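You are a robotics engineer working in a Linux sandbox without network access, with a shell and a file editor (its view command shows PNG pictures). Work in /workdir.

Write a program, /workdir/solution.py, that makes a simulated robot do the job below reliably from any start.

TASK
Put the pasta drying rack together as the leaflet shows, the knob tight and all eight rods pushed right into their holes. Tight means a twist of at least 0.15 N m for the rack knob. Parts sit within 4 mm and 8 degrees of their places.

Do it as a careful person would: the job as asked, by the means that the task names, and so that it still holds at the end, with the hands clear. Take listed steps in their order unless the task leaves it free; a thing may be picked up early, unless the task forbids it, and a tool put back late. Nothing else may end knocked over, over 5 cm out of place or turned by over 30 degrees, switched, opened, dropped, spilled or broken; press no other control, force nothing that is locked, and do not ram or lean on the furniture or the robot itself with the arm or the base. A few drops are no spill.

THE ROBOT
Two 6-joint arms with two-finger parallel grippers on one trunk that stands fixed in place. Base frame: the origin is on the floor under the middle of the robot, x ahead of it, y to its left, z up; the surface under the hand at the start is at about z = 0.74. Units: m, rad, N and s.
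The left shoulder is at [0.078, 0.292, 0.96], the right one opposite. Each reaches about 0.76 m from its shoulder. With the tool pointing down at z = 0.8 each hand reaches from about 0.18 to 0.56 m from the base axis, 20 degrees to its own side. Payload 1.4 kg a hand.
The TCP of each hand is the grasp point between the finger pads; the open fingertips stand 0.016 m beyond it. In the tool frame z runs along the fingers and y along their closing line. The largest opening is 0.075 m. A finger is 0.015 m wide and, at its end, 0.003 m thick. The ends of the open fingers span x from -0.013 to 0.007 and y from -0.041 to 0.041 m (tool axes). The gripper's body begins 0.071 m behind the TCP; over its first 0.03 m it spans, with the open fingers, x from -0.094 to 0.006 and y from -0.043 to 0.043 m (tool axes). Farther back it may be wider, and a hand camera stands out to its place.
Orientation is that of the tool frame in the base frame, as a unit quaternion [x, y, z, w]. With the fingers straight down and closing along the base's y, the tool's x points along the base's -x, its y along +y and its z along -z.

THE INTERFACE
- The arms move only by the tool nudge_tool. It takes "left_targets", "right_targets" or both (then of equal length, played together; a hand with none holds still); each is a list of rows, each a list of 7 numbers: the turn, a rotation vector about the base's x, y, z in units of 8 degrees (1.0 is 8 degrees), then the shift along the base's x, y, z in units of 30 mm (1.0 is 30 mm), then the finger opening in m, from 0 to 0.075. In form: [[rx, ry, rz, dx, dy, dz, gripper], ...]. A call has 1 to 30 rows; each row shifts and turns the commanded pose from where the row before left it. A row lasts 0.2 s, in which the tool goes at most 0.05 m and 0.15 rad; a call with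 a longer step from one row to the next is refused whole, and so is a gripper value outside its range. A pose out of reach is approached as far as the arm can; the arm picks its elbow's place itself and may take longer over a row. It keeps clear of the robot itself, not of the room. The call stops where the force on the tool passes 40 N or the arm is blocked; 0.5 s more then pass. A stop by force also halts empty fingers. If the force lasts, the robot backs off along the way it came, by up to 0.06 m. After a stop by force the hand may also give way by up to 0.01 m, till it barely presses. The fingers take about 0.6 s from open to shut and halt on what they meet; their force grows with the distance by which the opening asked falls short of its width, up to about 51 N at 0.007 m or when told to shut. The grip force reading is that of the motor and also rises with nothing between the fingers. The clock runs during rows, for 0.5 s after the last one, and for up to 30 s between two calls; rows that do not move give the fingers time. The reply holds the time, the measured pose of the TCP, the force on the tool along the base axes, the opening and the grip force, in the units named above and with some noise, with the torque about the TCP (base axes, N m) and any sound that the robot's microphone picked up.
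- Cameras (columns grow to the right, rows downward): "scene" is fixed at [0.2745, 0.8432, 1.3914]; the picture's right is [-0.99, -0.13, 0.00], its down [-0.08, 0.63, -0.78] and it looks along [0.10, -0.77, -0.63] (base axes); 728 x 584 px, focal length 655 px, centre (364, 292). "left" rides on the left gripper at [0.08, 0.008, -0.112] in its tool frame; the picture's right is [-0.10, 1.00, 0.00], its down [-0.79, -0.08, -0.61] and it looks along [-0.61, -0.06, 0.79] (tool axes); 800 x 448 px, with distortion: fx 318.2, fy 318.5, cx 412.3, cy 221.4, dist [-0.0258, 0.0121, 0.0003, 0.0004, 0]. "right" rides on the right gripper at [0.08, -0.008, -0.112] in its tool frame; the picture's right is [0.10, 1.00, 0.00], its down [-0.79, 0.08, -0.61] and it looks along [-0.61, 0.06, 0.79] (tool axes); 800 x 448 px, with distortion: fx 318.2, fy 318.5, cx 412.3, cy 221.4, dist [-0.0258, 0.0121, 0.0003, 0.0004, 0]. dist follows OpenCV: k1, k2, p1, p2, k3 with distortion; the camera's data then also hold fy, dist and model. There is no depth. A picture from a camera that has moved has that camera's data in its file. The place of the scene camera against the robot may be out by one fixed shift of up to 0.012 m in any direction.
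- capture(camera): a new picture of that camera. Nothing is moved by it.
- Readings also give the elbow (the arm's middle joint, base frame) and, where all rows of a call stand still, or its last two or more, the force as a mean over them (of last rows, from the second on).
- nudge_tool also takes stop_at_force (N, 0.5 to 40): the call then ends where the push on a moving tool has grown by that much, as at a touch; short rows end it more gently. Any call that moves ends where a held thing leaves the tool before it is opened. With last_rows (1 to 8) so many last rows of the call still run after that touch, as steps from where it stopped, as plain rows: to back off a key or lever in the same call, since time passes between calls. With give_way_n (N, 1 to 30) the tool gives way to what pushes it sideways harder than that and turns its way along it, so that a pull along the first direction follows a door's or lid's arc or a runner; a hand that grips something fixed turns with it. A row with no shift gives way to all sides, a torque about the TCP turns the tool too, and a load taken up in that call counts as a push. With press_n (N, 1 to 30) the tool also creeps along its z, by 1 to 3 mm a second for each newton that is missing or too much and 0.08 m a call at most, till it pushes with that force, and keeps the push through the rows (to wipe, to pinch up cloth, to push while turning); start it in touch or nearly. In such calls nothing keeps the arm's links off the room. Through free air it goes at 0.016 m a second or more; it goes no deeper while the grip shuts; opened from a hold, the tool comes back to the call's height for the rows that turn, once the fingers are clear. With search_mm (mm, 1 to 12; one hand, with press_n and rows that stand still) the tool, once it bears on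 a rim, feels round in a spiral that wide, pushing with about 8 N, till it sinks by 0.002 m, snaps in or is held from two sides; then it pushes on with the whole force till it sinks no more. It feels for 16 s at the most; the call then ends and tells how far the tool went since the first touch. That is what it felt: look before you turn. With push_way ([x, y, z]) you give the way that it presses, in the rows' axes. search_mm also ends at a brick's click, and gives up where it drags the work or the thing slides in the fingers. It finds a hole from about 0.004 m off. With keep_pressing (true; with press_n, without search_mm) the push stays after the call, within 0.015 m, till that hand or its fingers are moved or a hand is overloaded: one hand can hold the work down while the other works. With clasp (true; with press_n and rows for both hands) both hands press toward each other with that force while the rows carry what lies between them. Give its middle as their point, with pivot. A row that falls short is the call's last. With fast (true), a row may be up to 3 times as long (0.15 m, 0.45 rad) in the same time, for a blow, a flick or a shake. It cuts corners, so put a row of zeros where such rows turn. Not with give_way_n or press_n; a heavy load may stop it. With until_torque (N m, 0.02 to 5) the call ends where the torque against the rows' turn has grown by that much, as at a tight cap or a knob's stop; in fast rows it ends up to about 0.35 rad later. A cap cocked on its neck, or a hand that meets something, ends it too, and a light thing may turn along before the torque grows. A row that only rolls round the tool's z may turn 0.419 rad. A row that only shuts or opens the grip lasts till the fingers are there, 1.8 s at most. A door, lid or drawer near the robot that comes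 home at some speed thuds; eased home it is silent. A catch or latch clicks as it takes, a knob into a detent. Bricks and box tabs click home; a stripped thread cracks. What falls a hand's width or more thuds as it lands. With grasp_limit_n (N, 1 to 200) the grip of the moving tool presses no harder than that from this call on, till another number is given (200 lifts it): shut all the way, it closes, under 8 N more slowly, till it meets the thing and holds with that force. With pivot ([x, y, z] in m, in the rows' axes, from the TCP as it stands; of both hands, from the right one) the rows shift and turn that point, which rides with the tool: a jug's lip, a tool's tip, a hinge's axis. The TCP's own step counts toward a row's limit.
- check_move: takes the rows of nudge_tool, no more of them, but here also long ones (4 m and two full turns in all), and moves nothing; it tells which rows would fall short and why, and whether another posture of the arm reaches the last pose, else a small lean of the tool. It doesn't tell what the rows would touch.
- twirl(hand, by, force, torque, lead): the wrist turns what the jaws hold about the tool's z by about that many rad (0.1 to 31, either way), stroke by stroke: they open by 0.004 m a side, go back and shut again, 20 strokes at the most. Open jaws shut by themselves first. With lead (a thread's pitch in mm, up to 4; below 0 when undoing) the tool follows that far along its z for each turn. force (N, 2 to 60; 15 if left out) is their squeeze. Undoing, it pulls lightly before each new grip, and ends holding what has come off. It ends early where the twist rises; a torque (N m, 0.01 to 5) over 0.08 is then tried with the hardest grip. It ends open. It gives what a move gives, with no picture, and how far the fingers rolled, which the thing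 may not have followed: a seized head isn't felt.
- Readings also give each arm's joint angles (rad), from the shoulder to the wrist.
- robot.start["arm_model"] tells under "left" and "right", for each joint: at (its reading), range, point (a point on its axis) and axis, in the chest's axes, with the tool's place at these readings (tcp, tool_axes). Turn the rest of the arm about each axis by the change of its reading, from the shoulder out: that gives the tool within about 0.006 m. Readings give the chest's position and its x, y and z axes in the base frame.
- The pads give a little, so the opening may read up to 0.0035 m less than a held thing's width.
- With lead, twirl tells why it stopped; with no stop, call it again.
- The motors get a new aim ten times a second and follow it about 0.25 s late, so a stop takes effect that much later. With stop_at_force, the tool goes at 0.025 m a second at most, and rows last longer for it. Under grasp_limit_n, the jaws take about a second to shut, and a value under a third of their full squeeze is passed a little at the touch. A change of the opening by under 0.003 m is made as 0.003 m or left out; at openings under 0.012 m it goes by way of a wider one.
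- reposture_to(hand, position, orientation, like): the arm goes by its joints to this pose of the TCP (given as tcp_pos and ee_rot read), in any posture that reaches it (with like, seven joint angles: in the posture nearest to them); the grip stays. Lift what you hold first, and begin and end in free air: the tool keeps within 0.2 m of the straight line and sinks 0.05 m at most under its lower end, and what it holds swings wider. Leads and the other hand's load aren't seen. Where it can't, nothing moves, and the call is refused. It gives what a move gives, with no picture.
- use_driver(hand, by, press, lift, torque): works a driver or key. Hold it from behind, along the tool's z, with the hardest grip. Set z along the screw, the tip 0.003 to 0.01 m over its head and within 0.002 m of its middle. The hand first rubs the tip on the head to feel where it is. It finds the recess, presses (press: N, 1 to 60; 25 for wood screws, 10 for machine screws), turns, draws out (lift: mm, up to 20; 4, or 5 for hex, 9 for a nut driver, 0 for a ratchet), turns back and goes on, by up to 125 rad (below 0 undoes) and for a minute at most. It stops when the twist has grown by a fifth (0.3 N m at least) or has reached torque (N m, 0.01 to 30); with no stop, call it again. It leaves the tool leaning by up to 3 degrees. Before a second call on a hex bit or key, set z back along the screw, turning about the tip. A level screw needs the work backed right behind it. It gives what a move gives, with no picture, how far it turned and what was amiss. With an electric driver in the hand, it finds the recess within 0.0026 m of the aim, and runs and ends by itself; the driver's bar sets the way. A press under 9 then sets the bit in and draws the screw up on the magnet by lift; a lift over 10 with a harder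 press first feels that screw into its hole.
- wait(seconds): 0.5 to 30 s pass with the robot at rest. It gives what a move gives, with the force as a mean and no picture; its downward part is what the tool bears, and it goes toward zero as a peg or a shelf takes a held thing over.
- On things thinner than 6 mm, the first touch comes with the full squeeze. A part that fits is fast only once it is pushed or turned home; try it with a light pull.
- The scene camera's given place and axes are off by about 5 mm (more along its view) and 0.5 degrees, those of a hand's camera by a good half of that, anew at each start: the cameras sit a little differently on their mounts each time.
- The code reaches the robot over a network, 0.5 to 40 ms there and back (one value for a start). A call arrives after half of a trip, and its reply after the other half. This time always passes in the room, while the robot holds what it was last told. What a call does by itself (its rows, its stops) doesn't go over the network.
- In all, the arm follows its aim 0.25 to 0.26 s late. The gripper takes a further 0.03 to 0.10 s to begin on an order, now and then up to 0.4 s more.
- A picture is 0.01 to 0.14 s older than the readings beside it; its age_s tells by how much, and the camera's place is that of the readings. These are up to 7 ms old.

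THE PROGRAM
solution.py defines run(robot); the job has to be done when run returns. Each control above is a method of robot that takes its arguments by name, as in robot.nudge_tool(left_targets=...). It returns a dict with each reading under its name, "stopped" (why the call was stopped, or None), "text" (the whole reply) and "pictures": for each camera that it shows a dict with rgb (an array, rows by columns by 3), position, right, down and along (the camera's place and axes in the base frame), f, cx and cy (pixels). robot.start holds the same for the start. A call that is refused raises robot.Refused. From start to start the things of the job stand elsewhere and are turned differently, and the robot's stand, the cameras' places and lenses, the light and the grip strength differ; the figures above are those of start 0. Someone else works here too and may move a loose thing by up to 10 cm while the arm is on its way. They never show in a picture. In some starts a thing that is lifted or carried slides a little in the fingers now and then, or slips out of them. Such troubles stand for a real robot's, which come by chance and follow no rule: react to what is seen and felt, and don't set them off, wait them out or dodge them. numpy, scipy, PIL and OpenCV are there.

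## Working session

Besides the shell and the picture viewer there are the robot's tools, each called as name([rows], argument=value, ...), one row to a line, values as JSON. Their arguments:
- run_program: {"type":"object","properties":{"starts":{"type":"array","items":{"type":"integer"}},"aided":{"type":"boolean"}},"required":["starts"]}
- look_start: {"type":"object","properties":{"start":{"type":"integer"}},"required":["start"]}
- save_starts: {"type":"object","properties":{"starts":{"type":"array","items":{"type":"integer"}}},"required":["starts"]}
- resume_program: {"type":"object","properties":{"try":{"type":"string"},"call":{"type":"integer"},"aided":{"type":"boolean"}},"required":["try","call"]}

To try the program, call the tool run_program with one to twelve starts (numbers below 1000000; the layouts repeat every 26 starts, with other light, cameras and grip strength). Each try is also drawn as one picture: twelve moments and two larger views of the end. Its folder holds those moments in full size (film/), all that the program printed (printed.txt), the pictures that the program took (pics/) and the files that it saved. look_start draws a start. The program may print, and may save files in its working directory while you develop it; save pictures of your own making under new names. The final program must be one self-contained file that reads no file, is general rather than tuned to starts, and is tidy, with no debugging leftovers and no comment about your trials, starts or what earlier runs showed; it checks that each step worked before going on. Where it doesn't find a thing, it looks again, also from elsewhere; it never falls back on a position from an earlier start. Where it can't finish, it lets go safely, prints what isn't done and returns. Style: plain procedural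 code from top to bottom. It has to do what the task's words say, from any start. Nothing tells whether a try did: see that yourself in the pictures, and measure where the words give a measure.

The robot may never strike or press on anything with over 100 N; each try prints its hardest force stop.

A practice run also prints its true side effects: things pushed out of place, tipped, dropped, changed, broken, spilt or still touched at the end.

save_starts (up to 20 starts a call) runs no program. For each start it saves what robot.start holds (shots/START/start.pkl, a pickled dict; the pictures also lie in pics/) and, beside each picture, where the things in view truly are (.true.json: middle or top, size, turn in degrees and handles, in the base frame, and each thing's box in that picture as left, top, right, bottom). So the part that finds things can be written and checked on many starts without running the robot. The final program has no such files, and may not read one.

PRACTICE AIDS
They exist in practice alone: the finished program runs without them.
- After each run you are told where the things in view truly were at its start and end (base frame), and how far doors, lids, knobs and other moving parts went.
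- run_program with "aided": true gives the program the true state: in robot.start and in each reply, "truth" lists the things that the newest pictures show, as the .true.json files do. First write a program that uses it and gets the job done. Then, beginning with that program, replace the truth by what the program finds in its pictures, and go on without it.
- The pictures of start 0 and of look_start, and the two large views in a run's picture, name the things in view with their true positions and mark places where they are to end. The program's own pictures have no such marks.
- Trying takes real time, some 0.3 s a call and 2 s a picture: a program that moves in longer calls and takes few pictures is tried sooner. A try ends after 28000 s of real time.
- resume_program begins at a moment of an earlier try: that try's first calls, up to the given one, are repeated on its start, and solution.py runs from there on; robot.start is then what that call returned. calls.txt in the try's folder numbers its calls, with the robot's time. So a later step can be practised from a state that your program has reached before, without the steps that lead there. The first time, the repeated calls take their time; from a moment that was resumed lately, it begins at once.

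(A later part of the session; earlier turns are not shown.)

```bash
cd /workdir/runs && grep -n "PRINT\|AT \|FIT_ON\|STOPPED" 059_start304/log.txt | tail -30; awk -F'[][ ]' '$2>=175 && $2<=300' 059_start304/log.txt | cut -c1-220
```

```text
72:[56 83s|182] FIT_ON UP
126:[111 140s|323] FIT_ON PO
164:[146 186s|397] FIT_ON RE
207:[185 229s|479] FIT_ON SP
228:[202 248s|525] PRINT Setback: the rack post is not where it was
229:[202 248s|525] AT look_twice < line_up < fit_on < next_step < next_step < work
239:[206 251s|533] FIT_ON SP
327:[288 323s|712] PRINT Setback: the rack post is not where it was
328:[288 323s|712] AT look_twice < line_up < fit_on < next_step < next_step < work
340:[292 327s|728] FIT_ON SP
348:[298 340s|749] PRINT Setback: the rack post is not where it was
349:[298 340s|749] AT look_twice < fit_on < next_step < next_step < work
361:[302 342s|761] FIT_ON SP
370:[308 355s|782] PRINT Setback: the rack post is not where it was
371:[308 355s|782] AT look_twice < fit_on < next_step < next_step < work
382:[311 355s|791] FIT_ON SP
391:[317 368s|808] PRINT Setback: the rack post is not where it was
392:[317 368s|808] AT look_twice < fit_on < next_step < next_step < work
[175 217s|462]   see right RE 0.89/0.9 PO 0.85/0.7 LO 0.84/0.7 KN 0.96/0.9 SP 0.93/0.9 | 
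[175 217s|462]   seated ('RE', np.True_, [0.5, 0.5, 0.6])
[175 217s|462] JOIN_RACK RE
[175 217s|462] STEP
[176 217s|464]   see scene LO 0.95/0.3 PO 0.86/0.2 RE 0.79/0.1 r1 0.79/0.1 r2 0.85/0.1 r3 0.87/0.1 r4 0.86/0.1 r6 0.85/0.0 r7 0.85/0.0 r8 0.86/0.1 | 
[176 217s|464]   see scene  | 
[176 217s|464]   seated ('SP', np.False_, [189.5, -201.8, 17.6])
[176 217s|464] PICK SP 
[177 221s|467] TAKE_HOLD left SP [0.  0.  2.6] [  0. 140.   0.]
[179 224s|470]   see left SP 0.99/0.9 LO 0.94/0.2 UP 0.95/0.2 GR 0.91/0.2 | 
[182 228s|474]   grip left 27.3
[184 229s|478]   see left SP 0.76/0.8 UP 0.95/0.5 KN 0.94/0.9 GR 0.95/0.8 | 
[184 229s|478] STEP
[185 229s|479]   see scene LO 0.96/0.0 UP 0.91/0.0 PO 0.78/0.1 RE 0.78/0.1 GR 0.73/0.0 r1 0.79/0.0 r2 0.88/0.0 r3 0.86/0.0 r4 0.90/0.0 r5 0.87/0.0 r6 0.86/0.0 r7 0.85/0.0 r8 0.85/0.0 | 
[185 229s|479]   see scene  | 
[185 229s|479] FIT_ON SP
[186 233s|485]   move left miss [-0.   1.  -0.7] F[-2.3, 3.9, -3.0] M0.05 w27.3 | SP [-0.   1.  86.3] [0.1 0.  0.1]
[187 233s|487]   see left SP 0.77/0.4 PO 0.85/0.6 RE 0.98/0.6 GR 0.95/0.5 KN 0.97/0.5 r8 0.83/0.7 | SP [ 0.6  0.4 86.1] [0.1 0.1 0.2]
[188 238s|494]   move right miss [ 0.3 -1.7  1.4] F[-1.7, 0.5, -1.2] M-0.04 w74.6 | SP [ 0.6  0.3 86.2] [0.  0.1 0.2]
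[189 238s|495]   see right SP 0.88/0.6 PO 0.78/1.3 RE 0.71/1.3 | SP [-0.6  1.6 86.6] [0.2 0.1 0.6]
[190 238s|497]   see left SP 0.77/0.1 PO 0.85/0.3 RE 0.98/0.3 GR 0.95/0.1 KN 0.97/0.1 r8 0.83/0.1 | SP [-0.3  1.5 86.6] [0.1 0.1 0.7]
[191 240s|500]   move left miss [ 0.4 -0.   2.2] F[1.9, -2.3, 1.3] M0.04 w27.3 | SP [ 0.4 -0.  63.9] [ 0.  -0.1  0.3]
[192 240s|502]   see right SP 0.91/1.1 PO 0.79/0.3 RE 0.51/0.3 | SP [-0.2  0.7 64. ] [ 0.1 -0.1  0.6]
[193 240s|504]   see left SP 0.75/0.3 PO 0.95/0.2 RE 0.98/0.3 GR 0.95/0.3 KN 0.97/0.3 r8 0.82/0.4 | SP [-0.4  0.5 64.1] [-0.1 -0.2  0.5]
[193 240s|505]   search_in_hand (False, '[1.7 0.3 0.4] [   0.2 -140.6   -0.2]')
[194 242s|507]   move left miss [-0.5 -0.5  1.1] F[2.2, -1.4, 0.8] M0.04 w27.3 | SP [-0.5 -0.5 62.8] [-0.1 -0.3  0. ]
[195 243s|509]   move left miss [-0.  -0.1  0.1] F[3.1, -0.7, 0.6] M-0.06 w27.3 | SP [-0.2 -0.1 62.9] [ 0.2 -0.6 -0.1]
[196 243s|511]   see right SP 0.95/0.2 PO 0.77/0.2 RE 0.50/0.1 | SP [-0.  -0.2 62.8] [ 0.2 -0.6  0.1]
[197 243s|513]   see left SP 0.64/0.4 PO 0.94/0.2 RE 0.98/0.2 GR 0.96/0.3 KN 0.97/0.3 r8 0.82/0.4 | SP [-0.3 -0.1 62.6] [ 0.2 -0.5  0.2]
[197 243s|514]   search_in_hand (True, '[1.4 0.3 6.1] [  -0.1 -123.3   -0.1]')
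[197 243s|514]   see left SP 0.89/0.1 PO 0.95/0.1 RE 0.98/0.1 GR 0.96/0.1 KN 0.97/0.1 r8 0.82/0.1 | SP [ 2.8 -3.  58.5] [12.4 11.9  0.3]
[198 246s|519]   move left miss [-0.6 -2.2  1.6] F[1.7, -2.7, 1.4] M0.03 w27.3 | SP [-9.7  4.8 63.5] [ 0.9  0.2 -0.8]
[199 248s|521]   move left miss [-0.3 -2.4  2.2] F[-1.2, 1.4, 0.8] M-0.04 w27.3 | SP [-0.5 -2.2 63.4] [-0.8 -1.1 -0.5]
[200 248s|522]   move left miss [ 1.  -1.2  2.1] F[-0.3, 0.3, 0.8] M-0.09 w27.3 | SP [ 0.9 -1.3 63.8] [-0.3 -0.4 -0. ]
[201 248s|523]   see right SP 0.50/0.0 PO 0.10/0.0 RE 0.33/0.0 | SP [ 0.9 -1.3 63.8] [-0.3 -0.4 -0. ]
[202 248s|525]   see left SP 0.80/0.1 PO 0.12/0.6 RE 0.32/0.6 r8 0.90/1.2 r7 0.77/1.3 r6 0.75/1.4 | SP [ 0.6 -1.7 63.9] [-0.4 -0.5 -0.1]
[202 248s|525] PRINT Setback: the rack post is not where it was
[202 248s|525] AT look_twice < line_up < fit_on < next_step < next_step < work
[202 248s|525] GET_CLEAR
[203 251s|528]   move left miss [-1.2  1.4 -4.2] F[0.2, 0.4, -1.6] M-0.02 w27.3 | SP [-0.7 -0.2 82.8] [ 0.1  0.2 -0. ]
[204 251s|530]   see left PO 0.85/0.5 r5 0.72/1.0 r6 0.75/0.9 r7 0.90/0.9 | SP [-0.2 -0.6 82.4] [ 0.1  0.3 -0. ]
[204 251s|530]   see left  | SP [-0.2 -0.6 82.4] [ 0.1  0.3 -0. ]
[205 251s|531]   see right PO 0.74/0.2 RE 0.67/0.2 | SP [-0.3 -0.6 82.4] [ 0.1  0.3 -0. ]
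[205 251s|531]   see right  | SP [-0.3 -0.6 82.4] [ 0.1  0.3 -0. ]
[205 251s|531] STEP
[206 251s|533]   see scene LO 0.95/0.4 r1 0.83/0.0 r2 0.86/0.0 r3 0.86/0.0 r4 0.87/0.0 r5 0.88/0.0 r6 0.86/0.0 r7 0.86/0.0 r8 0.88/0.0 | SP [-0.3 -0.5 82.4] [ 0.1  0.3 -0.1]
[206 251s|533]   see scene  | SP [-0.3 -0.5 82.4] [ 0.1  0.3 -0.1]
[206 251s|533] FIT_ON SP
[207 255s|538]   move right miss [ 0.9  1.1 -2.1] F[1.5, -2.0, 1.2] M0.07 w74.6 | SP [-0.1 -0.3 83. ] [ 0.1  0.2 -0.1]
[208 256s|540]   move left miss [-1.1  1.2 -2.9] F[-1.2, 0.2, -2.2] M-0.04 w27.3 | SP [-1.2  1.3 84. ] [ 0.3  0.5 -0. ]
[209 256s|541]   see left SP 0.82/0.1 PO 0.89/0.5 r7 0.87/0.3 r6 0.77/0.3 r5 0.70/0.3 | SP [-0.8  1.1 84.1] [0.3 0.5 0.1]
[210 260s|547]   move right miss [ 1.  -3.   1.1] F[2.9, 1.0, 2.9] M-0.07 w74.6 | SP [-0.6  1.5 84.6] [0.2 0.4 0.1]
[211 260s|549]   see right SP 0.31/0.2 PO 0.85/0.7 RE 0.96/0.7 r3 0.91/0.1 r4 0.91/0.1 r2 0.91/0.0 | SP [-1.1  1.9 84.7] [0.2 0.4 0. ]
[212 260s|550]   see left SP 0.83/0.1 PO 0.87/0.1 r7 0.89/0.1 r6 0.77/0.1 r5 0.71/0.1 | SP [-1.1  1.8 84.7] [0.2 0.3 0. ]
[213 263s|553]   move left miss [ 0.7  1.4 -0.5] F[0.4, 0.2, 1.6] M-0.04 w27.3 | SP [ 0.7  1.4 61.2] [0.4 0.4 0.3]
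[214 263s|554]   see right SP 0.37/0.1 PO 0.85/0.1 RE 0.97/0.1 r3 0.91/0.1 r4 0.91/0.1 r2 0.91/0.1 | SP [ 0.6  1.5 61.2] [0.4 0.4 0.3]
[215 263s|556]   see left SP 0.86/0.1 PO 0.82/0.3 RE 0.98/0.3 r8 0.91/0.6 r7 0.75/0.6 r6 0.73/0.6 | SP [ 0.8  1.5 61.4] [0.3 0.3 0.4]
[216 264s|557]   move left miss [ 0.7  0.  -0.3] F[-0.5, 0.4, -0.6] M-0.03 w27.3 | SP [ 0.8  0.1 61.7] [-0.1  0.1  0.2]
[217 265s|559]   move left miss [ 0.3  0.3 -0.3] F[-2.6, 2.1, -1.6] M0.05 w27.3 | SP [ 0.4  0.3 61. ] [0.1 0.2 0.1]
[218 265s|560]   move left miss [ 0.3  0.4 -0. ] F[-0.9, 1.4, 0.6] M0.04 w27.3 | SP [ 0.4  0.4 60.9] [0.2 0.2 0.1]
[219 265s|563]   see right SP 0.38/0.1 PO 0.81/0.1 RE 0.97/0.1 r3 0.91/0.1 r4 0.91/0.1 r2 0.91/0.1 | SP [ 0.4  0.4 60.9] [0.1 0.2 0.1]
[220 265s|565]   see left SP 0.80/0.1 PO 0.89/0.1 RE 0.98/0.1 r8 0.92/0.2 r7 0.76/0.2 r6 0.73/0.2 | SP [ 0.4  0.5 60.9] [0.1 0.1 0.1]
[221 268s|568]   move left miss [ 3.2 -2.1  6. ] F[0.8, -1.2, 2.2] M0.00 w27.3 | SP [ 3.3 -1.9 56.4] [-0.8 -0.9  0.1]
[222 269s|571]   move left miss [ 0.1 -0.5 -0.8] F[1.9, -0.8, -2.4] M0.05 w27.3 | SP [ 0.1 -0.6 60.9] [-0.2 -0.1 -0.3]
[223 269s|572]   see right SP 0.47/0.0 PO 0.80/0.1 RE 0.97/0.1 r3 0.91/0.1 r4 0.91/0.1 r2 0.91/0.1 | SP [-0.  -0.5 60.9] [-0.3 -0.1 -0.4]
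[224 269s|574]   see left SP 0.82/0.1 PO 0.84/0.2 RE 0.93/0.2 r8 0.93/0.5 r7 0.72/0.6 r6 0.73/0.6 | SP [-0.1 -0.7 60.9] [-0.2 -0.2 -0.4]
[225 271s|576]   move left miss [-0.3  0.1 -0.1] F[0.5, -0.1, -1.4] M-0.05 w27.3 | SP [-0.3  0.2 61.6] [-0.1  0.  -0. ]
[226 271s|577]   see right SP 0.40/0.1 PO 0.83/0.1 RE 0.97/0.1 r3 0.91/0.1 r4 0.91/0.1 r2 0.91/0.1 | SP [-0.3  0.2 61.6] [-0.1  0.  -0.1]
[227 271s|579]   see left SP 0.79/0.0 PO 0.84/0.1 RE 0.95/0.1 r8 0.93/0.2 r7 0.76/0.2 r6 0.71/0.1 | SP [-0.2  0.2 61.6] [-0.2 -0.1 -0.1]
[228 273s|581]   move left miss [-0.3  0.2  1.8] F[0.2, -0.5, 0.4] M0.02 w27.3 | SP [-0.2  0.4 52.1] [-0.1 -0.  -0.1]
[229 274s|584]   move left miss [ 4.  -3.2 10.6] F[0.2, 0.1, 2.2] M-0.03 w27.3 | SP [ 4.1 -3.3 48.3] [-1.3 -1.7 -0.1]
[230 276s|587]   move left miss [ 7.2 -6.7 21.4] F[-1.2, 0.2, 5.5] M0.01 w27.3 | SP [ 7.4 -6.5 47.9] [-2.5 -3.1  0. ]
[231 278s|589]   move left miss [ 4.8 -4.9 10.8] F[-3.5, 2.7, -0.8] M0.03 w27.3 | SP [ 5.  -5.1 48.5] [-1.6 -1.9 -0.2]
[232 278s|591]   see right SP 0.38/0.0 PO 0.75/5.0 RE 0.97/5.6 r3 0.91/0.1 r4 0.91/0.1 r2 0.91/0.1 | SP [ 0.5 -1.  48.5] [-2.  -2.5  0.1]
[233 278s|593]   see left SP 0.83/0.3 PO 0.61/1.0 RE 0.90/0.7 r8 0.93/1.4 r7 0.72/1.5 r6 0.73/1.6 | SP [ 0.8 -1.  49.4] [-2.3 -2.9 -0.2]
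[234 280s|595]   move left miss [ 2.3 -2.8 10.8] F[-2.8, 2.9, 2.0] M0.00 w27.3 | SP [ 2.2 -2.7 48.6] [-1.3 -1.6 -0.4]
[235 280s|596]   move left miss [ 3.1 -2.7 10.5] F[-1.8, 1.7, 1.6] M-0.02 w27.3 | SP [ 3.3 -2.7 48.4] [-1.3 -1.5  0. ]
[236 281s|598]   move left miss [ 3.2 -2.8 10.2] F[-3.2, 2.0, 2.8] M-0.01 w27.3 | SP [ 3.4 -2.8 47.9] [-1.2 -1.4  0. ]
[237 281s|599]   see right SP 0.33/0.0 PO 0.21/0.0 RE 0.44/0.0 r3 0.91/0.0 r4 0.91/0.0 r2 0.91/0.0 | SP [ 3.4 -2.8 47.9] [-1.2 -1.4  0. ]
[238 281s|602]   see left SP 0.81/0.1 PO 0.56/0.7 RE 0.87/0.6 r8 0.92/1.5 r7 0.76/1.6 r6 0.75/1.7 | SP [ 3.4 -3.1 48.4] [-1.4 -1.5 -0.1]
[239 283s|604]   move left miss [ 3.3 -2.8  9.6] F[-3.6, 2.1, 4.0] M0.00 w27.3 | SP [ 3.5 -2.9 47.7] [-1.  -1.2 -0.1]
[240 284s|605]   move left miss [ 4.  -3.2 10.3] F[1.2, 0.4, 5.9] M-0.03 w27.3 | SP [ 4.1 -3.1 47.7] [-1.1 -1.5 -0. ]
[241 285s|607]   move left miss [ 3.6 -3.3  9.8] F[0.6, 0.4, 5.7] M-0.04 w27.3 | SP [ 3.7 -3.2 47.5] [-1.1 -1.3  0. ]
[242 285s|609]   see right SP 0.40/0.0 PO 0.26/0.0 RE 0.34/0.0 r3 0.91/0.0 r4 0.91/0.1 r2 0.91/0.0 | SP [ 3.7 -3.2 47.5] [-1.2 -1.3  0. ]
[243 285s|611]   see left SP 0.83/0.1 PO 0.56/0.4 RE 0.86/0.4 r8 0.91/1.1 r7 0.77/1.1 r6 0.75/1.2 | SP [ 3.9 -3.4 47.8] [-1.3 -1.5 -0. ]
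[244 286s|614]   move left miss [ 3.9 -3.5  9.4] F[0.3, -0.1, 7.6] M0.01 w27.3 | SP [ 4.1 -3.5 47.1] [-1.3 -1.6 -0.1]
[245 288s|616]   move left miss [ 3.7 -3.1  8.3] F[-1.8, 1.5, 7.1] M0.02 w27.3 | SP [ 3.9 -3.2 46.3] [-1.1 -1.4 -0.1]
[246 289s|617]   move left miss [ 2.7 -3.   8.3] F[-1.6, 1.0, 6.7] M0.05 w27.3 | SP [ 2.9 -3.1 46.3] [-0.7 -0.9 -0.5]
[247 290s|621]   move left miss [ 5.6 -5.6 19.1] F[-0.9, 1.6, 10.8] M-0.01 w27.3 | SP [ 5.7 -5.4 45.5] [-1.8 -2.3 -0.4]
[248 292s|624]   move left miss [ 2.3 -2.6  8.7] F[-2.3, 1.8, 5.4] M-0.04 w27.3 | SP [ 2.3 -2.6 46.2] [-0.4 -0.5 -0.2]
[249 292s|625]   see right SP 0.33/0.0 PO 0.84/0.8 RE 0.96/1.1 r3 0.91/0.0 r4 0.91/0.0 r2 0.91/0.1 | SP [ 1.7 -1.5 46.2] [-0.6 -0.8 -0.1]
[250 292s|628]   see left SP 0.82/0.5 PO 0.80/0.8 RE 0.99/0.6 r8 0.88/0.8 r7 0.79/0.9 r6 0.74/1.0 | SP [ 1.8 -1.6 47.1] [-0.9 -1.1 -0. ]
[251 293s|631]   move left miss [ 2.5 -2.2  8.6] F[-0.6, 1.1, 7.5] M0.01 w27.3 | SP [ 2.6 -2.2 46.1] [-0.8 -1.3 -0.3]
[252 294s|632]   move left miss [ 2.6 -2.8  8.3] F[-0.3, 0.7, 9.1] M-0.02 w27.3 | SP [ 2.7 -2.7 45.6] [-1.  -1.2 -0.1]
[253 295s|634]   move left miss [ 3.  -2.9  7.4] F[-2.4, 0.9, 8.5] M-0.05 w27.3 | SP [ 3.2 -3.  45.3] [-0.9 -1.1 -0.1]
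[254 295s|636]   see right SP 0.29/0.1 PO 0.30/0.3 RE 0.74/0.3 r3 0.91/0.1 r4 0.91/0.1 r2 0.91/0.1 | SP [ 3.1 -2.9 45.3] [-0.8 -1.1 -0. ]
[255 295s|640]   see left SP 0.82/0.1 PO 0.75/0.8 RE 0.97/0.6 r8 0.87/1.8 r7 0.80/1.9 r6 0.72/2.0 | SP [ 3.  -2.7 45.9] [-1.3 -1.4 -0. ]
[256 297s|643]   move left miss [ 2.8 -2.6  8.1] F[-3.2, 2.0, 8.1] M-0.01 w27.3 | SP [ 2.9 -2.6 45.8] [-1.2 -1.4 -0. ]
[257 298s|644]   move left miss [ 3.5 -3.   8.1] F[-1.4, 2.1, 9.1] M0.01 w27.3 | SP [ 3.6 -3.1 45.9] [-0.9 -1.1 -0.1]
[258 298s|646]   move left miss [ 3.5 -2.9  8.6] F[-2.5, 1.3, 10.6] M0.00 w27.3 | SP [ 3.5 -2.9 45.6] [-0.9 -1.  -0.1]
[259 298s|648]   see right SP 0.41/0.1 PO 0.42/0.2 RE 0.70/0.2 r3 0.91/0.1 r4 0.91/0.1 r2 0.91/0.1 | SP [ 3.5 -2.9 45.6] [-0.8 -1.  -0.1]
[260 298s|652]   see left SP 0.84/0.1 PO 0.60/0.2 RE 0.74/0.2 r8 0.89/0.4 r7 0.74/0.4 r6 0.76/0.4 | SP [ 3.3 -2.9 45.8] [-1.  -1.2 -0. ]
[261 300s|654]   move left miss [ 3.  -2.7  7.9] F[-0.8, 0.8, 8.8] M-0.05 w27.3 | SP [ 3.1 -2.8 45.6] [-0.9 -1.1 -0. ]
[262 301s|655]   move left miss [ 3.  -2.7  7.7] F[-1.1, 0.6, 9.8] M-0.03 w27.3 | SP [ 3.1 -2.7 45.3] [-0.9 -1.1 -0. ]
[263 302s|656]   move left miss [ 2.9 -2.7  7.3] F[-1.5, 1.6, 10.6] M0.02 w27.3 | SP [ 3.  -2.8 44.9] [-0.9 -1.1 -0.1]
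[264 305s|662]   move right miss [ 0.3  0.8 -0.7] F[0.9, -0.1, 1.3] M0.05 w74.6 | SP [ 2.7 -2.5 44.3] [-0.8 -1.  -0.1]
[265 305s|663]   see right SP 0.54/0.3 PO 0.75/0.4 RE 0.85/0.3 | SP [ 2.7 -2.4 44.3] [-0.9 -1.  -0. ]
[266 305s|665]   see left SP 0.80/0.6 PO 0.64/0.2 RE 0.98/0.2 r8 0.85/0.4 r7 0.78/0.4 r6 0.74/0.4 | SP [ 2.7 -2.3 45.1] [-1.  -1.1 -0. ]
[267 306s|667]   move left miss [ 3.1 -2.8  5.9] F[-0.6, 1.3, 11.5] M0.03 w27.5 | SP [ 3.2 -2.8 43.7] [-0.8 -1.  -0.2]
[268 307s|668]   move left miss [ 3.  -2.6  5.7] F[-1.6, 2.1, 11.7] M-0.01 w27.5 | SP [ 3.2 -2.5 43.3] [-0.7 -0.8 -0.1]
[269 308s|669]   move left miss [ 2.8 -2.3  5.2] F[-0.9, 1.1, 10.7] M-0.05 w27.5 | SP [ 2.9 -2.3 42.8] [-0.7 -0.7  0. ]
[270 308s|671]   see right SP 0.40/0.1 PO 0.65/0.3 RE 0.92/0.2 | SP [ 2.9 -2.3 42.8] [-0.7 -0.7  0. ]
[271 308s|673]   see left SP 0.81/0.6 PO 0.85/0.3 RE 0.95/0.3 r8 0.81/0.4 r7 0.76/0.4 r6 0.79/0.5 | SP [ 2.9 -2.3 43.7] [-0.8 -0.8  0. ]
[272 309s|675]   move left miss [ 2.9 -2.4  4.5] F[-1.8, 0.4, 11.2] M0.04 w27.5 | SP [ 3.  -2.3 42.1] [-0.8 -0.9 -0.1]
[273 310s|676]   move left miss [ 2.6 -2.1  3.6] F[-0.1, -0.6, 11.8] M0.01 w27.5 | SP [ 2.8 -2.  41.2] [-0.7 -0.8 -0. ]
[274 311s|678]   move left miss [ 1.8 -1.5  2.3] F[-2.1, 0.8, 11.4] M-0.01 w27.5 | SP [ 1.9 -1.4 40.3] [-0.6 -0.6 -0.1]
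[275 311s|680]   see right SP 0.51/0.4 PO 0.82/0.5 RE 0.92/0.4 | SP [ 1.9 -1.4 40.3] [-0.6 -0.6 -0. ]
[276 311s|682]   see left SP 0.68/0.6 PO 0.92/0.8 RE 0.79/0.7 r8 0.80/1.2 r7 0.79/1.3 r6 0.75/1.3 | SP [ 2.1 -1.6 41.5] [-0.6 -0.6 -0. ]
[276 311s|683]   search_in_hand (True, '[2.8 0.5 1.4] [   0.2 -117.2    0.3]')
[276 311s|683]   see left SP 0.87/0.2 PO 0.88/0.1 RE 0.79/0.1 r8 0.79/0.1 r7 0.79/0.1 r6 0.74/0.1 | SP [-0.8  1.2 40.6] [ 4.5  4.5 -0.1]
[277 313s|687]   move left miss [-3.8  3.9 -2. ] F[0.5, 0.7, 10.5] M-0.01 w27.5 | SP [-5.3  5.  36.7] [1.3 0.8 0.2]
[278 314s|688]   move left miss [-2.2  1.9 -1.7] F[-1.9, 1.3, 7.8] M-0.04 w27.5 | SP [-2.2  2.  35.9] [0.6 0.4 0.2]
[279 315s|690]   move left miss [-2.3  1.7 -2.1] F[-1.3, 1.0, 8.9] M-0.02 w27.3 | SP [-2.3  1.8 35.4] [0.6 0.3 0.2]
[280 316s|693]   move left miss [ 1.8 -3.3  6.3] F[-1.2, 2.1, 10.5] M-0.07 w27.3 | SP [ 1.8 -3.2 32.5] [-0.4 -0.7  0.1]
[281 318s|695]   move left miss [ -8.4   4.3 -17.7] F[1.6, -0.3, 1.2] M0.04 w27.3 | SP [-8.6  4.5 19.9] [ 2.5  2.8 -0.3]
[282 318s|696]   see right SP 0.26/0.1 PO 0.81/6.8 RE 0.66/7.2 | SP [-3.6 -0.9 19.8] [ 2.8  3.  -0.3]
[283 318s|698]   see left SP 0.17/0.0 PO 0.78/2.5 RE 0.72/2.9 r8 0.75/1.4 r7 0.73/1.4 r6 0.71/1.5 | SP [-0.8  0.3 19.6] [2.8 3.4 0.1]
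[283 318s|699]   search_in_hand (True, '[-0.2  0.5 -0.9] [   0.2 -116.7    0.3]')
[283 318s|699]   see left SP 0.66/0.2 PO 0.80/0.1 RE 0.71/0.0 r8 0.73/0.1 r7 0.73/0.1 r6 0.71/0.1 | SP [-1.   0.7 23.2] [3.7 4.4 0.1]
[284 320s|704]   move left miss [ -6.5   4.8 -16.9] F[2.6, -2.9, 0.4] M-0.01 w27.3 | SP [-7.4  5.2 21.3] [2.1 2.5 0.1]
[285 322s|706]   move left miss [ -6.5   4.8 -16.4] F[3.3, -2.5, 0.9] M0.03 w27.3 | SP [-7.5  4.9 20.9] [ 2.1  1.9 -0.1]
[286 323s|708]   move left miss [ -7.9   4.8 -17. ] F[3.4, -3.4, -0.1] M0.03 w27.3 | SP [-8.4  5.  20.9] [ 2.2  2.3 -0.2]
[287 323s|709]   see right SP 0.92/0.4 PO 0.33/0.1 RE 0.30/0.1 | SP [-8.2  4.7 21.2] [ 0.7  0.9 -0.3]
[288 323s|711]   see left SP 0.57/0.6 PO 0.01/1.1 RE 0.32/1.0 r8 0.74/2.2 r7 0.69/2.3 r6 0.70/2.4 | SP [-8.1  4.7 20.8] [ 0.1  0.3 -0.3]
[288 323s|712]   search_in_hand (False, '[-1.1  0.4 -0.6] [   0.3 -119.3    0.2]')
[288 323s|712] PRINT Setback: the rack post is not where it was
[288 323s|712] AT look_twice < line_up < fit_on < next_step < next_step < work
[288 323s|712] GET_CLEAR
[289 327s|718]   move left miss [ -9.7   5.4 -14.3] F[-0.9, 0.4, -1.8] M0.00 w27.3 | 
[290 327s|720]   see left PO 0.30/0.4 RE 0.37/0.4 r5 0.69/0.9 r6 0.69/0.8 r7 0.75/0.8 r8 0.90/0.8 | 
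[290 327s|721]   relocate_rack (np.False_, 1, '[402.9   6.9 754.1] [-0.1 -0.  44.7]')
[290 327s|721]   see left  | 
[291 327s|723]   see right PO 0.26/0.0 RE 0.17/0.0 | 
[291 327s|724]   relocate_rack (np.False_, 1, '[402.9   6.9 754.1] [-0.1 -0.  44.7]')
[291 327s|724]   see right  | 
[291 327s|725] STEP
[292 327s|727]   see scene LO 0.79/15.5 r1 0.85/0.0 r2 0.85/0.0 r3 0.87/0.0 r4 0.85/0.0 | SP [-4.2  2.2 72.5] [2.4 3.2 3.9]
[292 327s|728]   see scene  | SP [-4.2  2.2 72.5] [2.4 3.2 3.9]
[292 327s|728] FIT_ON SP
[293 334s|735]   move right miss [ 1.7  1.  -0. ] F[1.4, 0.1, 1.2] M-0.02 w74.6 | SP [-4.1  2.  73.4] [2.3 3.1 3.9]
[294 335s|736]   move left miss [-10.7   5.3 -17.8] F[1.5, -2.1, 0.2] M0.07 w27.3 | SP [-10.7   5.2  69.2] [ 2.5  3.  -0.3]
[295 335s|738]   see left SP 0.71/0.2 PO 0.31/0.5 RE 0.23/0.5 r8 0.82/1.1 r7 0.78/1.1 r6 0.76/1.1 | SP [-11.1   5.1  68.8] [ 2.9  3.3 -0.4]
[295 335s|739]   search_in_hand (False, '[-0.9  0.3 -0.6] [   0.4 -118.8    0.3]')
[296 340s|745]   move right miss [ 1.3 -2.5 -2. ] F[2.6, 0.3, 1.5] M-0.05 w74.6 | SP [-11.2   5.2  68.6] [ 2.9  3.3 -0.4]
[297 340s|747]   see right SP 0.96/1.2 PO 0.32/0.2 RE 0.14/0.2 r3 0.91/0.2 r4 0.91/0.2 | SP [-11.7   6.1  69.1] [ 1.7  2.2 -0.2]
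[298 340s|749]   see left SP 0.77/0.2 PO 0.32/0.1 RE 0.26/0.1 r8 0.81/0.2 r7 0.73/0.2 r6 0.76/0.2 | SP [-11.7   6.   69. ] [ 1.9  2.3 -0.3]
[298 340s|749] PRINT Setback: the rack post is not where it was
[298 340s|749] AT look_twice < fit_on < next_step < next_step < work
[298 340s|749] GET_CLEAR
[299 342s|752]   move left miss [ 0.9 -0.4  3.1] F[-1.3, -0.5, -1.2] M0.05 w27.3 | SP [-10.8   5.6  90.1] [ 1.8  2.2 -0.2]
[300 342s|753]   see left PO 0.34/0.1 RE 0.26/0.0 r5 0.78/0.1 r6 0.76/0.1 r7 0.80/0.1 r8 0.91/0.1 | SP [-10.9   5.6  90.1] [ 1.8  2.2 -0.2]
[300 342s|754]   relocate_rack (np.False_, 1, '[389.7  15.2 754.1] [-0.1 -0.  40. ]')
[300 342s|754]   see left  | SP [-10.9   5.6  90.1] [ 1.8  2.2 -0.2]
```

```bash
cd /workdir/runs && awk -F'[][ ]' '$2>=185 && $2<=235' 059_start294/log.txt | cut -c1-220
```

```text
[187 262s|538]   grip right 58.6
[189 264s|541]   see right RE 0.94/1.6 UP 0.92/1.3 LO 0.96/1.3 SP 0.02/1.4 | 
[189 264s|541] STEP
[190 264s|543]   see scene LO 0.96/0.0 SP 0.24/0.0 GR 0.82/0.0 r1 0.91/0.0 r2 0.92/0.0 r3 0.89/0.0 r4 0.93/0.0 | 
[190 264s|543]   see scene SP 0.31/0.0 | 
[190 264s|546] FIT_ON RE
[191 271s|558]   move right miss [ 0.  -1.3 -4.2] F[-3.6, -3.5, -3.2] M-0.02 w58.6 | RE [ -0.   -1.4 106.8] [-0.6  0.7 -0.3]
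[192 271s|560]   see right RE 0.90/0.2 PO 0.86/1.4 r3 0.93/2.1 r4 0.91/2.1 r2 0.89/2.1 | RE [ -0.6  -0.5 107. ] [-0.6  0.8  0.1]
[193 275s|568]   move left miss [ 0.9  1.9 -0.6] F[-4.0, -0.1, -2.1] M0.04 w74.9 | RE [ -1.   -0.1 107.3] [-0.6  0.8  0.1]
[194 275s|570]   see left RE 0.91/2.6 PO 0.82/0.4 r8 0.90/0.6 r7 0.90/0.6 r6 0.76/0.6 | RE [ -2.5  -1.6 108.1] [-0.3  0.6  0.5]
[195 275s|572]   see right RE 0.90/0.2 PO 0.84/0.3 r3 0.93/0.6 r4 0.90/0.6 r2 0.92/0.6 | RE [ -2.4  -1.9 108. ] [-0.4  0.7  0.5]
[196 278s|576]   move right miss [1.1 0.6 4.5] F[3.0, 1.5, 0.3] M0.01 w58.6 | RE [ 1.2  0.6 90. ] [ 0.3 -0.5 -0.1]
[197 278s|578]   see left RE 0.71/0.5 PO 0.75/0.1 r8 0.91/0.3 r7 0.85/0.4 r6 0.77/0.3 | RE [ 1.5  0.9 89.7] [ 0.1 -0.3 -0.1]
[198 278s|580]   see right RE 0.93/0.2 PO 0.89/0.7 r3 0.92/1.0 r4 0.90/1.0 r2 0.90/1.0 | RE [ 1.6  0.3 89.5] [ 0.1 -0.4 -0.1]
[199 279s|581]   move right miss [-0.9  0.9 -0.1] F[3.6, 2.3, 1.2] M0.03 w58.6 | RE [-0.9  0.9 85.4] [0.1 0.2 0.3]
[200 280s|583]   move right miss [-0.  -0.3 -0.4] F[3.1, 2.5, 0.7] M0.03 w58.6 | RE [-0.1 -0.3 84.9] [-0.2  0.  -0. ]
[201 280s|585]   see left RE 0.71/0.2 PO 0.77/0.2 r8 0.90/0.2 r7 0.88/0.2 r6 0.77/0.2 | RE [-0.2 -0.4 85. ] [-0.1 -0.   0. ]
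[202 280s|587]   see right RE 0.93/0.1 PO 0.85/0.1 r3 0.93/0.1 r4 0.93/0.1 r2 0.92/0.1 | RE [-0.1 -0.3 85. ] [-0.1 -0.1 -0.1]
[203 282s|589]   move right miss [-0.3 -0.2  0.8] F[0.6, 1.0, 0.2] M0.01 w58.6 | RE [-0.4 -0.5 74.9] [-0.  -0.1 -0.1]
[204 283s|592]   move right miss [ 0.2  0.1 -0.4] F[0.2, 0.3, -0.6] M0.03 w58.6 | RE [ 0.2  0.1 61.1] [-0.  -0.1 -0.1]
[205 285s|594]   move right miss [-0.2 -0.1 -0.8] F[1.1, -0.7, 0.9] M-0.01 w58.6 | RE [-0.2 -0.2 49.3] [ 0.1 -0.  -0.2]
[206 286s|597]   move right miss [ 0.1 -0.3 -1. ] F[0.1, 0.8, 0.1] M-0.04 w58.6 | RE [ 0.1 -0.3 36.2] [-0.3  0.2 -0.1]
[207 288s|599]   move right miss [ 0.4 -0.1 -0.9] F[0.3, -0.3, 1.7] M-0.04 w58.6 | RE [ 0.4 -0.1 24.3] [-0.3  0.2 -0.1]
[208 289s|602]   move right miss [-0.4 -0.9 -1.8] F[-0.8, -0.5, 0.9] M-0.01 w58.6 | RE [-0.4 -0.9 11.3] [-0.3  0.3 -0.1]
[209 291s|604]   move right miss [ 0.1  0.2 -0.1] F[-1.5, 0.0, 1.4] M0.00 w58.6 | RE [0.1 0.2 0.9] [-0.2  0.1 -0. ]
[210 292s|605]   grip right 74.6
[212 293s|608]   see left RE 0.76/1.1 PO 0.52/0.7 r8 0.90/0.1 r7 0.75/0.1 r5 0.39/0.1 | 
[213 293s|610]   see right RE 0.79/0.4 PO 0.91/0.2 r4 0.92/0.9 r3 0.93/0.9 r2 0.91/0.9 | 
[213 293s|610]   seated ('RE', np.True_, [0.6, 0.8, 0.7])
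[213 293s|610] JOIN_RACK RE
[213 293s|610] STEP
[214 293s|612]   see scene LO 0.98/0.4 UP 0.97/0.4 PO 0.88/0.3 RE 0.95/0.3 SP 0.02/0.0 GR 0.96/0.0 KN 0.96/0.0 r1 0.92/0.0 r2 0.91/0.0 r3 0.91/0.0 r4 0.92/0.0 r6 0.90/0.0 r7 0.84/0.0 r8 0.88/0.0 | 
[214 293s|612]   see scene SP 0.02/0.0 | 
[214 293s|614]   seated ('SP', np.False_, [200.4, -204.8, 93.4])
[214 293s|618] PICK SP 
[215 305s|623] TAKE_HOLD right SP [-7.5  0.  -1. ] [ 0. 40.  0.]
[217 309s|628]   see right SP 0.01/0.4 UP 0.97/0.4 LO 0.95/0.4 GR 0.95/0.4 | 
[217 309s|628] FORGET SP
[217 309s|628] PRINT Setback: the white spacer is not where it was
[217 309s|628] AT confirm < reach_for < take_hold < pick < move_to < fetch < next_step < next_step < work
[217 309s|628] GET_CLEAR
[218 309s|630]   see left LO 0.95/1.2 UP 0.98/1.2 PO 0.75/1.2 GR 0.89/1.3 r1 0.86/1.0 r2 0.88/0.9 r3 0.87/0.9 r4 0.88/0.8 | 
[218 309s|630]   see left  | 
[219 309s|636]   see right LO 0.95/0.3 UP 0.98/0.3 GR 0.94/0.3 | 
[219 309s|636]   see right  | 
[219 309s|639] STEP
[220 309s|642]   see scene LO 0.93/0.1 GR 0.94/0.0 r1 0.91/0.0 r2 0.93/0.0 r3 0.91/0.0 r4 0.92/0.0 | 
[220 309s|642]   see scene  | 
[223 325s|650]   see left LO 0.98/1.3 UP 0.98/1.3 PO 0.78/1.0 RE 0.98/0.9 KN 0.92/1.5 r1 0.89/1.7 r2 0.90/1.7 r3 0.81/1.6 r4 0.79/1.6 r5 0.72/1.0 r6 0.73/0.9 r7 0.74/0.8 r8 0.82/0.7 | 
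[223 325s|650]   see left  | 
[224 325s|654]   see scene LO 0.95/0.1 UP 0.97/0.1 PO 0.76/0.1 RE 0.77/0.2 GR 0.96/0.0 KN 0.96/0.0 r1 0.91/0.0 r2 0.91/0.0 r3 0.91/0.0 r4 0.91/0.0 r5 0.87/0.1 | 
[224 325s|654]   see scene  | 
[227 334s|661]   see right LO 0.99/0.5 UP 0.96/0.5 PO 0.94/0.3 RE 0.86/0.2 GR 0.92/0.2 r1 0.90/0.6 r2 0.90/0.6 r3 0.90/0.6 r4 0.92/0.6 r5 0.83/0.3 r6 0.84/0.2 r7 0.83/0.3 r8 0.87/0.3 | 
[227 334s|661]   see right  | 
[228 334s|666]   see scene LO 0.96/0.0 GR 0.96/0.0 KN 0.96/0.0 r1 0.92/0.0 r2 0.92/0.0 r3 0.91/0.0 r4 0.92/0.0 r5 0.82/0.1 | 
[228 334s|666]   see scene  | 
[231 344s|673]   see left LO 0.94/0.4 UP 0.95/0.4 PO 0.82/0.3 GR 0.89/0.6 r1 0.71/0.3 r2 0.79/0.3 r7 0.85/0.6 r8 0.84/0.6 | 
[231 344s|673]   see left  | 
[232 344s|677]   see scene LO 0.96/0.0 UP 0.97/0.0 PO 0.79/0.0 GR 0.96/0.0 r1 0.90/0.0 r2 0.91/0.0 r3 0.89/0.0 r4 0.92/0.0 r7 0.89/0.0 r8 0.90/0.0 | 
[232 344s|677]   see scene  | 
[235 353s|685]   see right LO 0.98/0.7 UP 0.93/0.7 PO 0.79/0.5 RE 0.93/0.5 GR 0.95/0.6 KN 0.94/0.5 r3 0.90/0.9 r4 0.93/0.9 r5 0.87/0.4 r6 0.87/0.4 r7 0.87/0.4 r8 0.86/0.4 | 
[235 353s|685]   see right  | 
```

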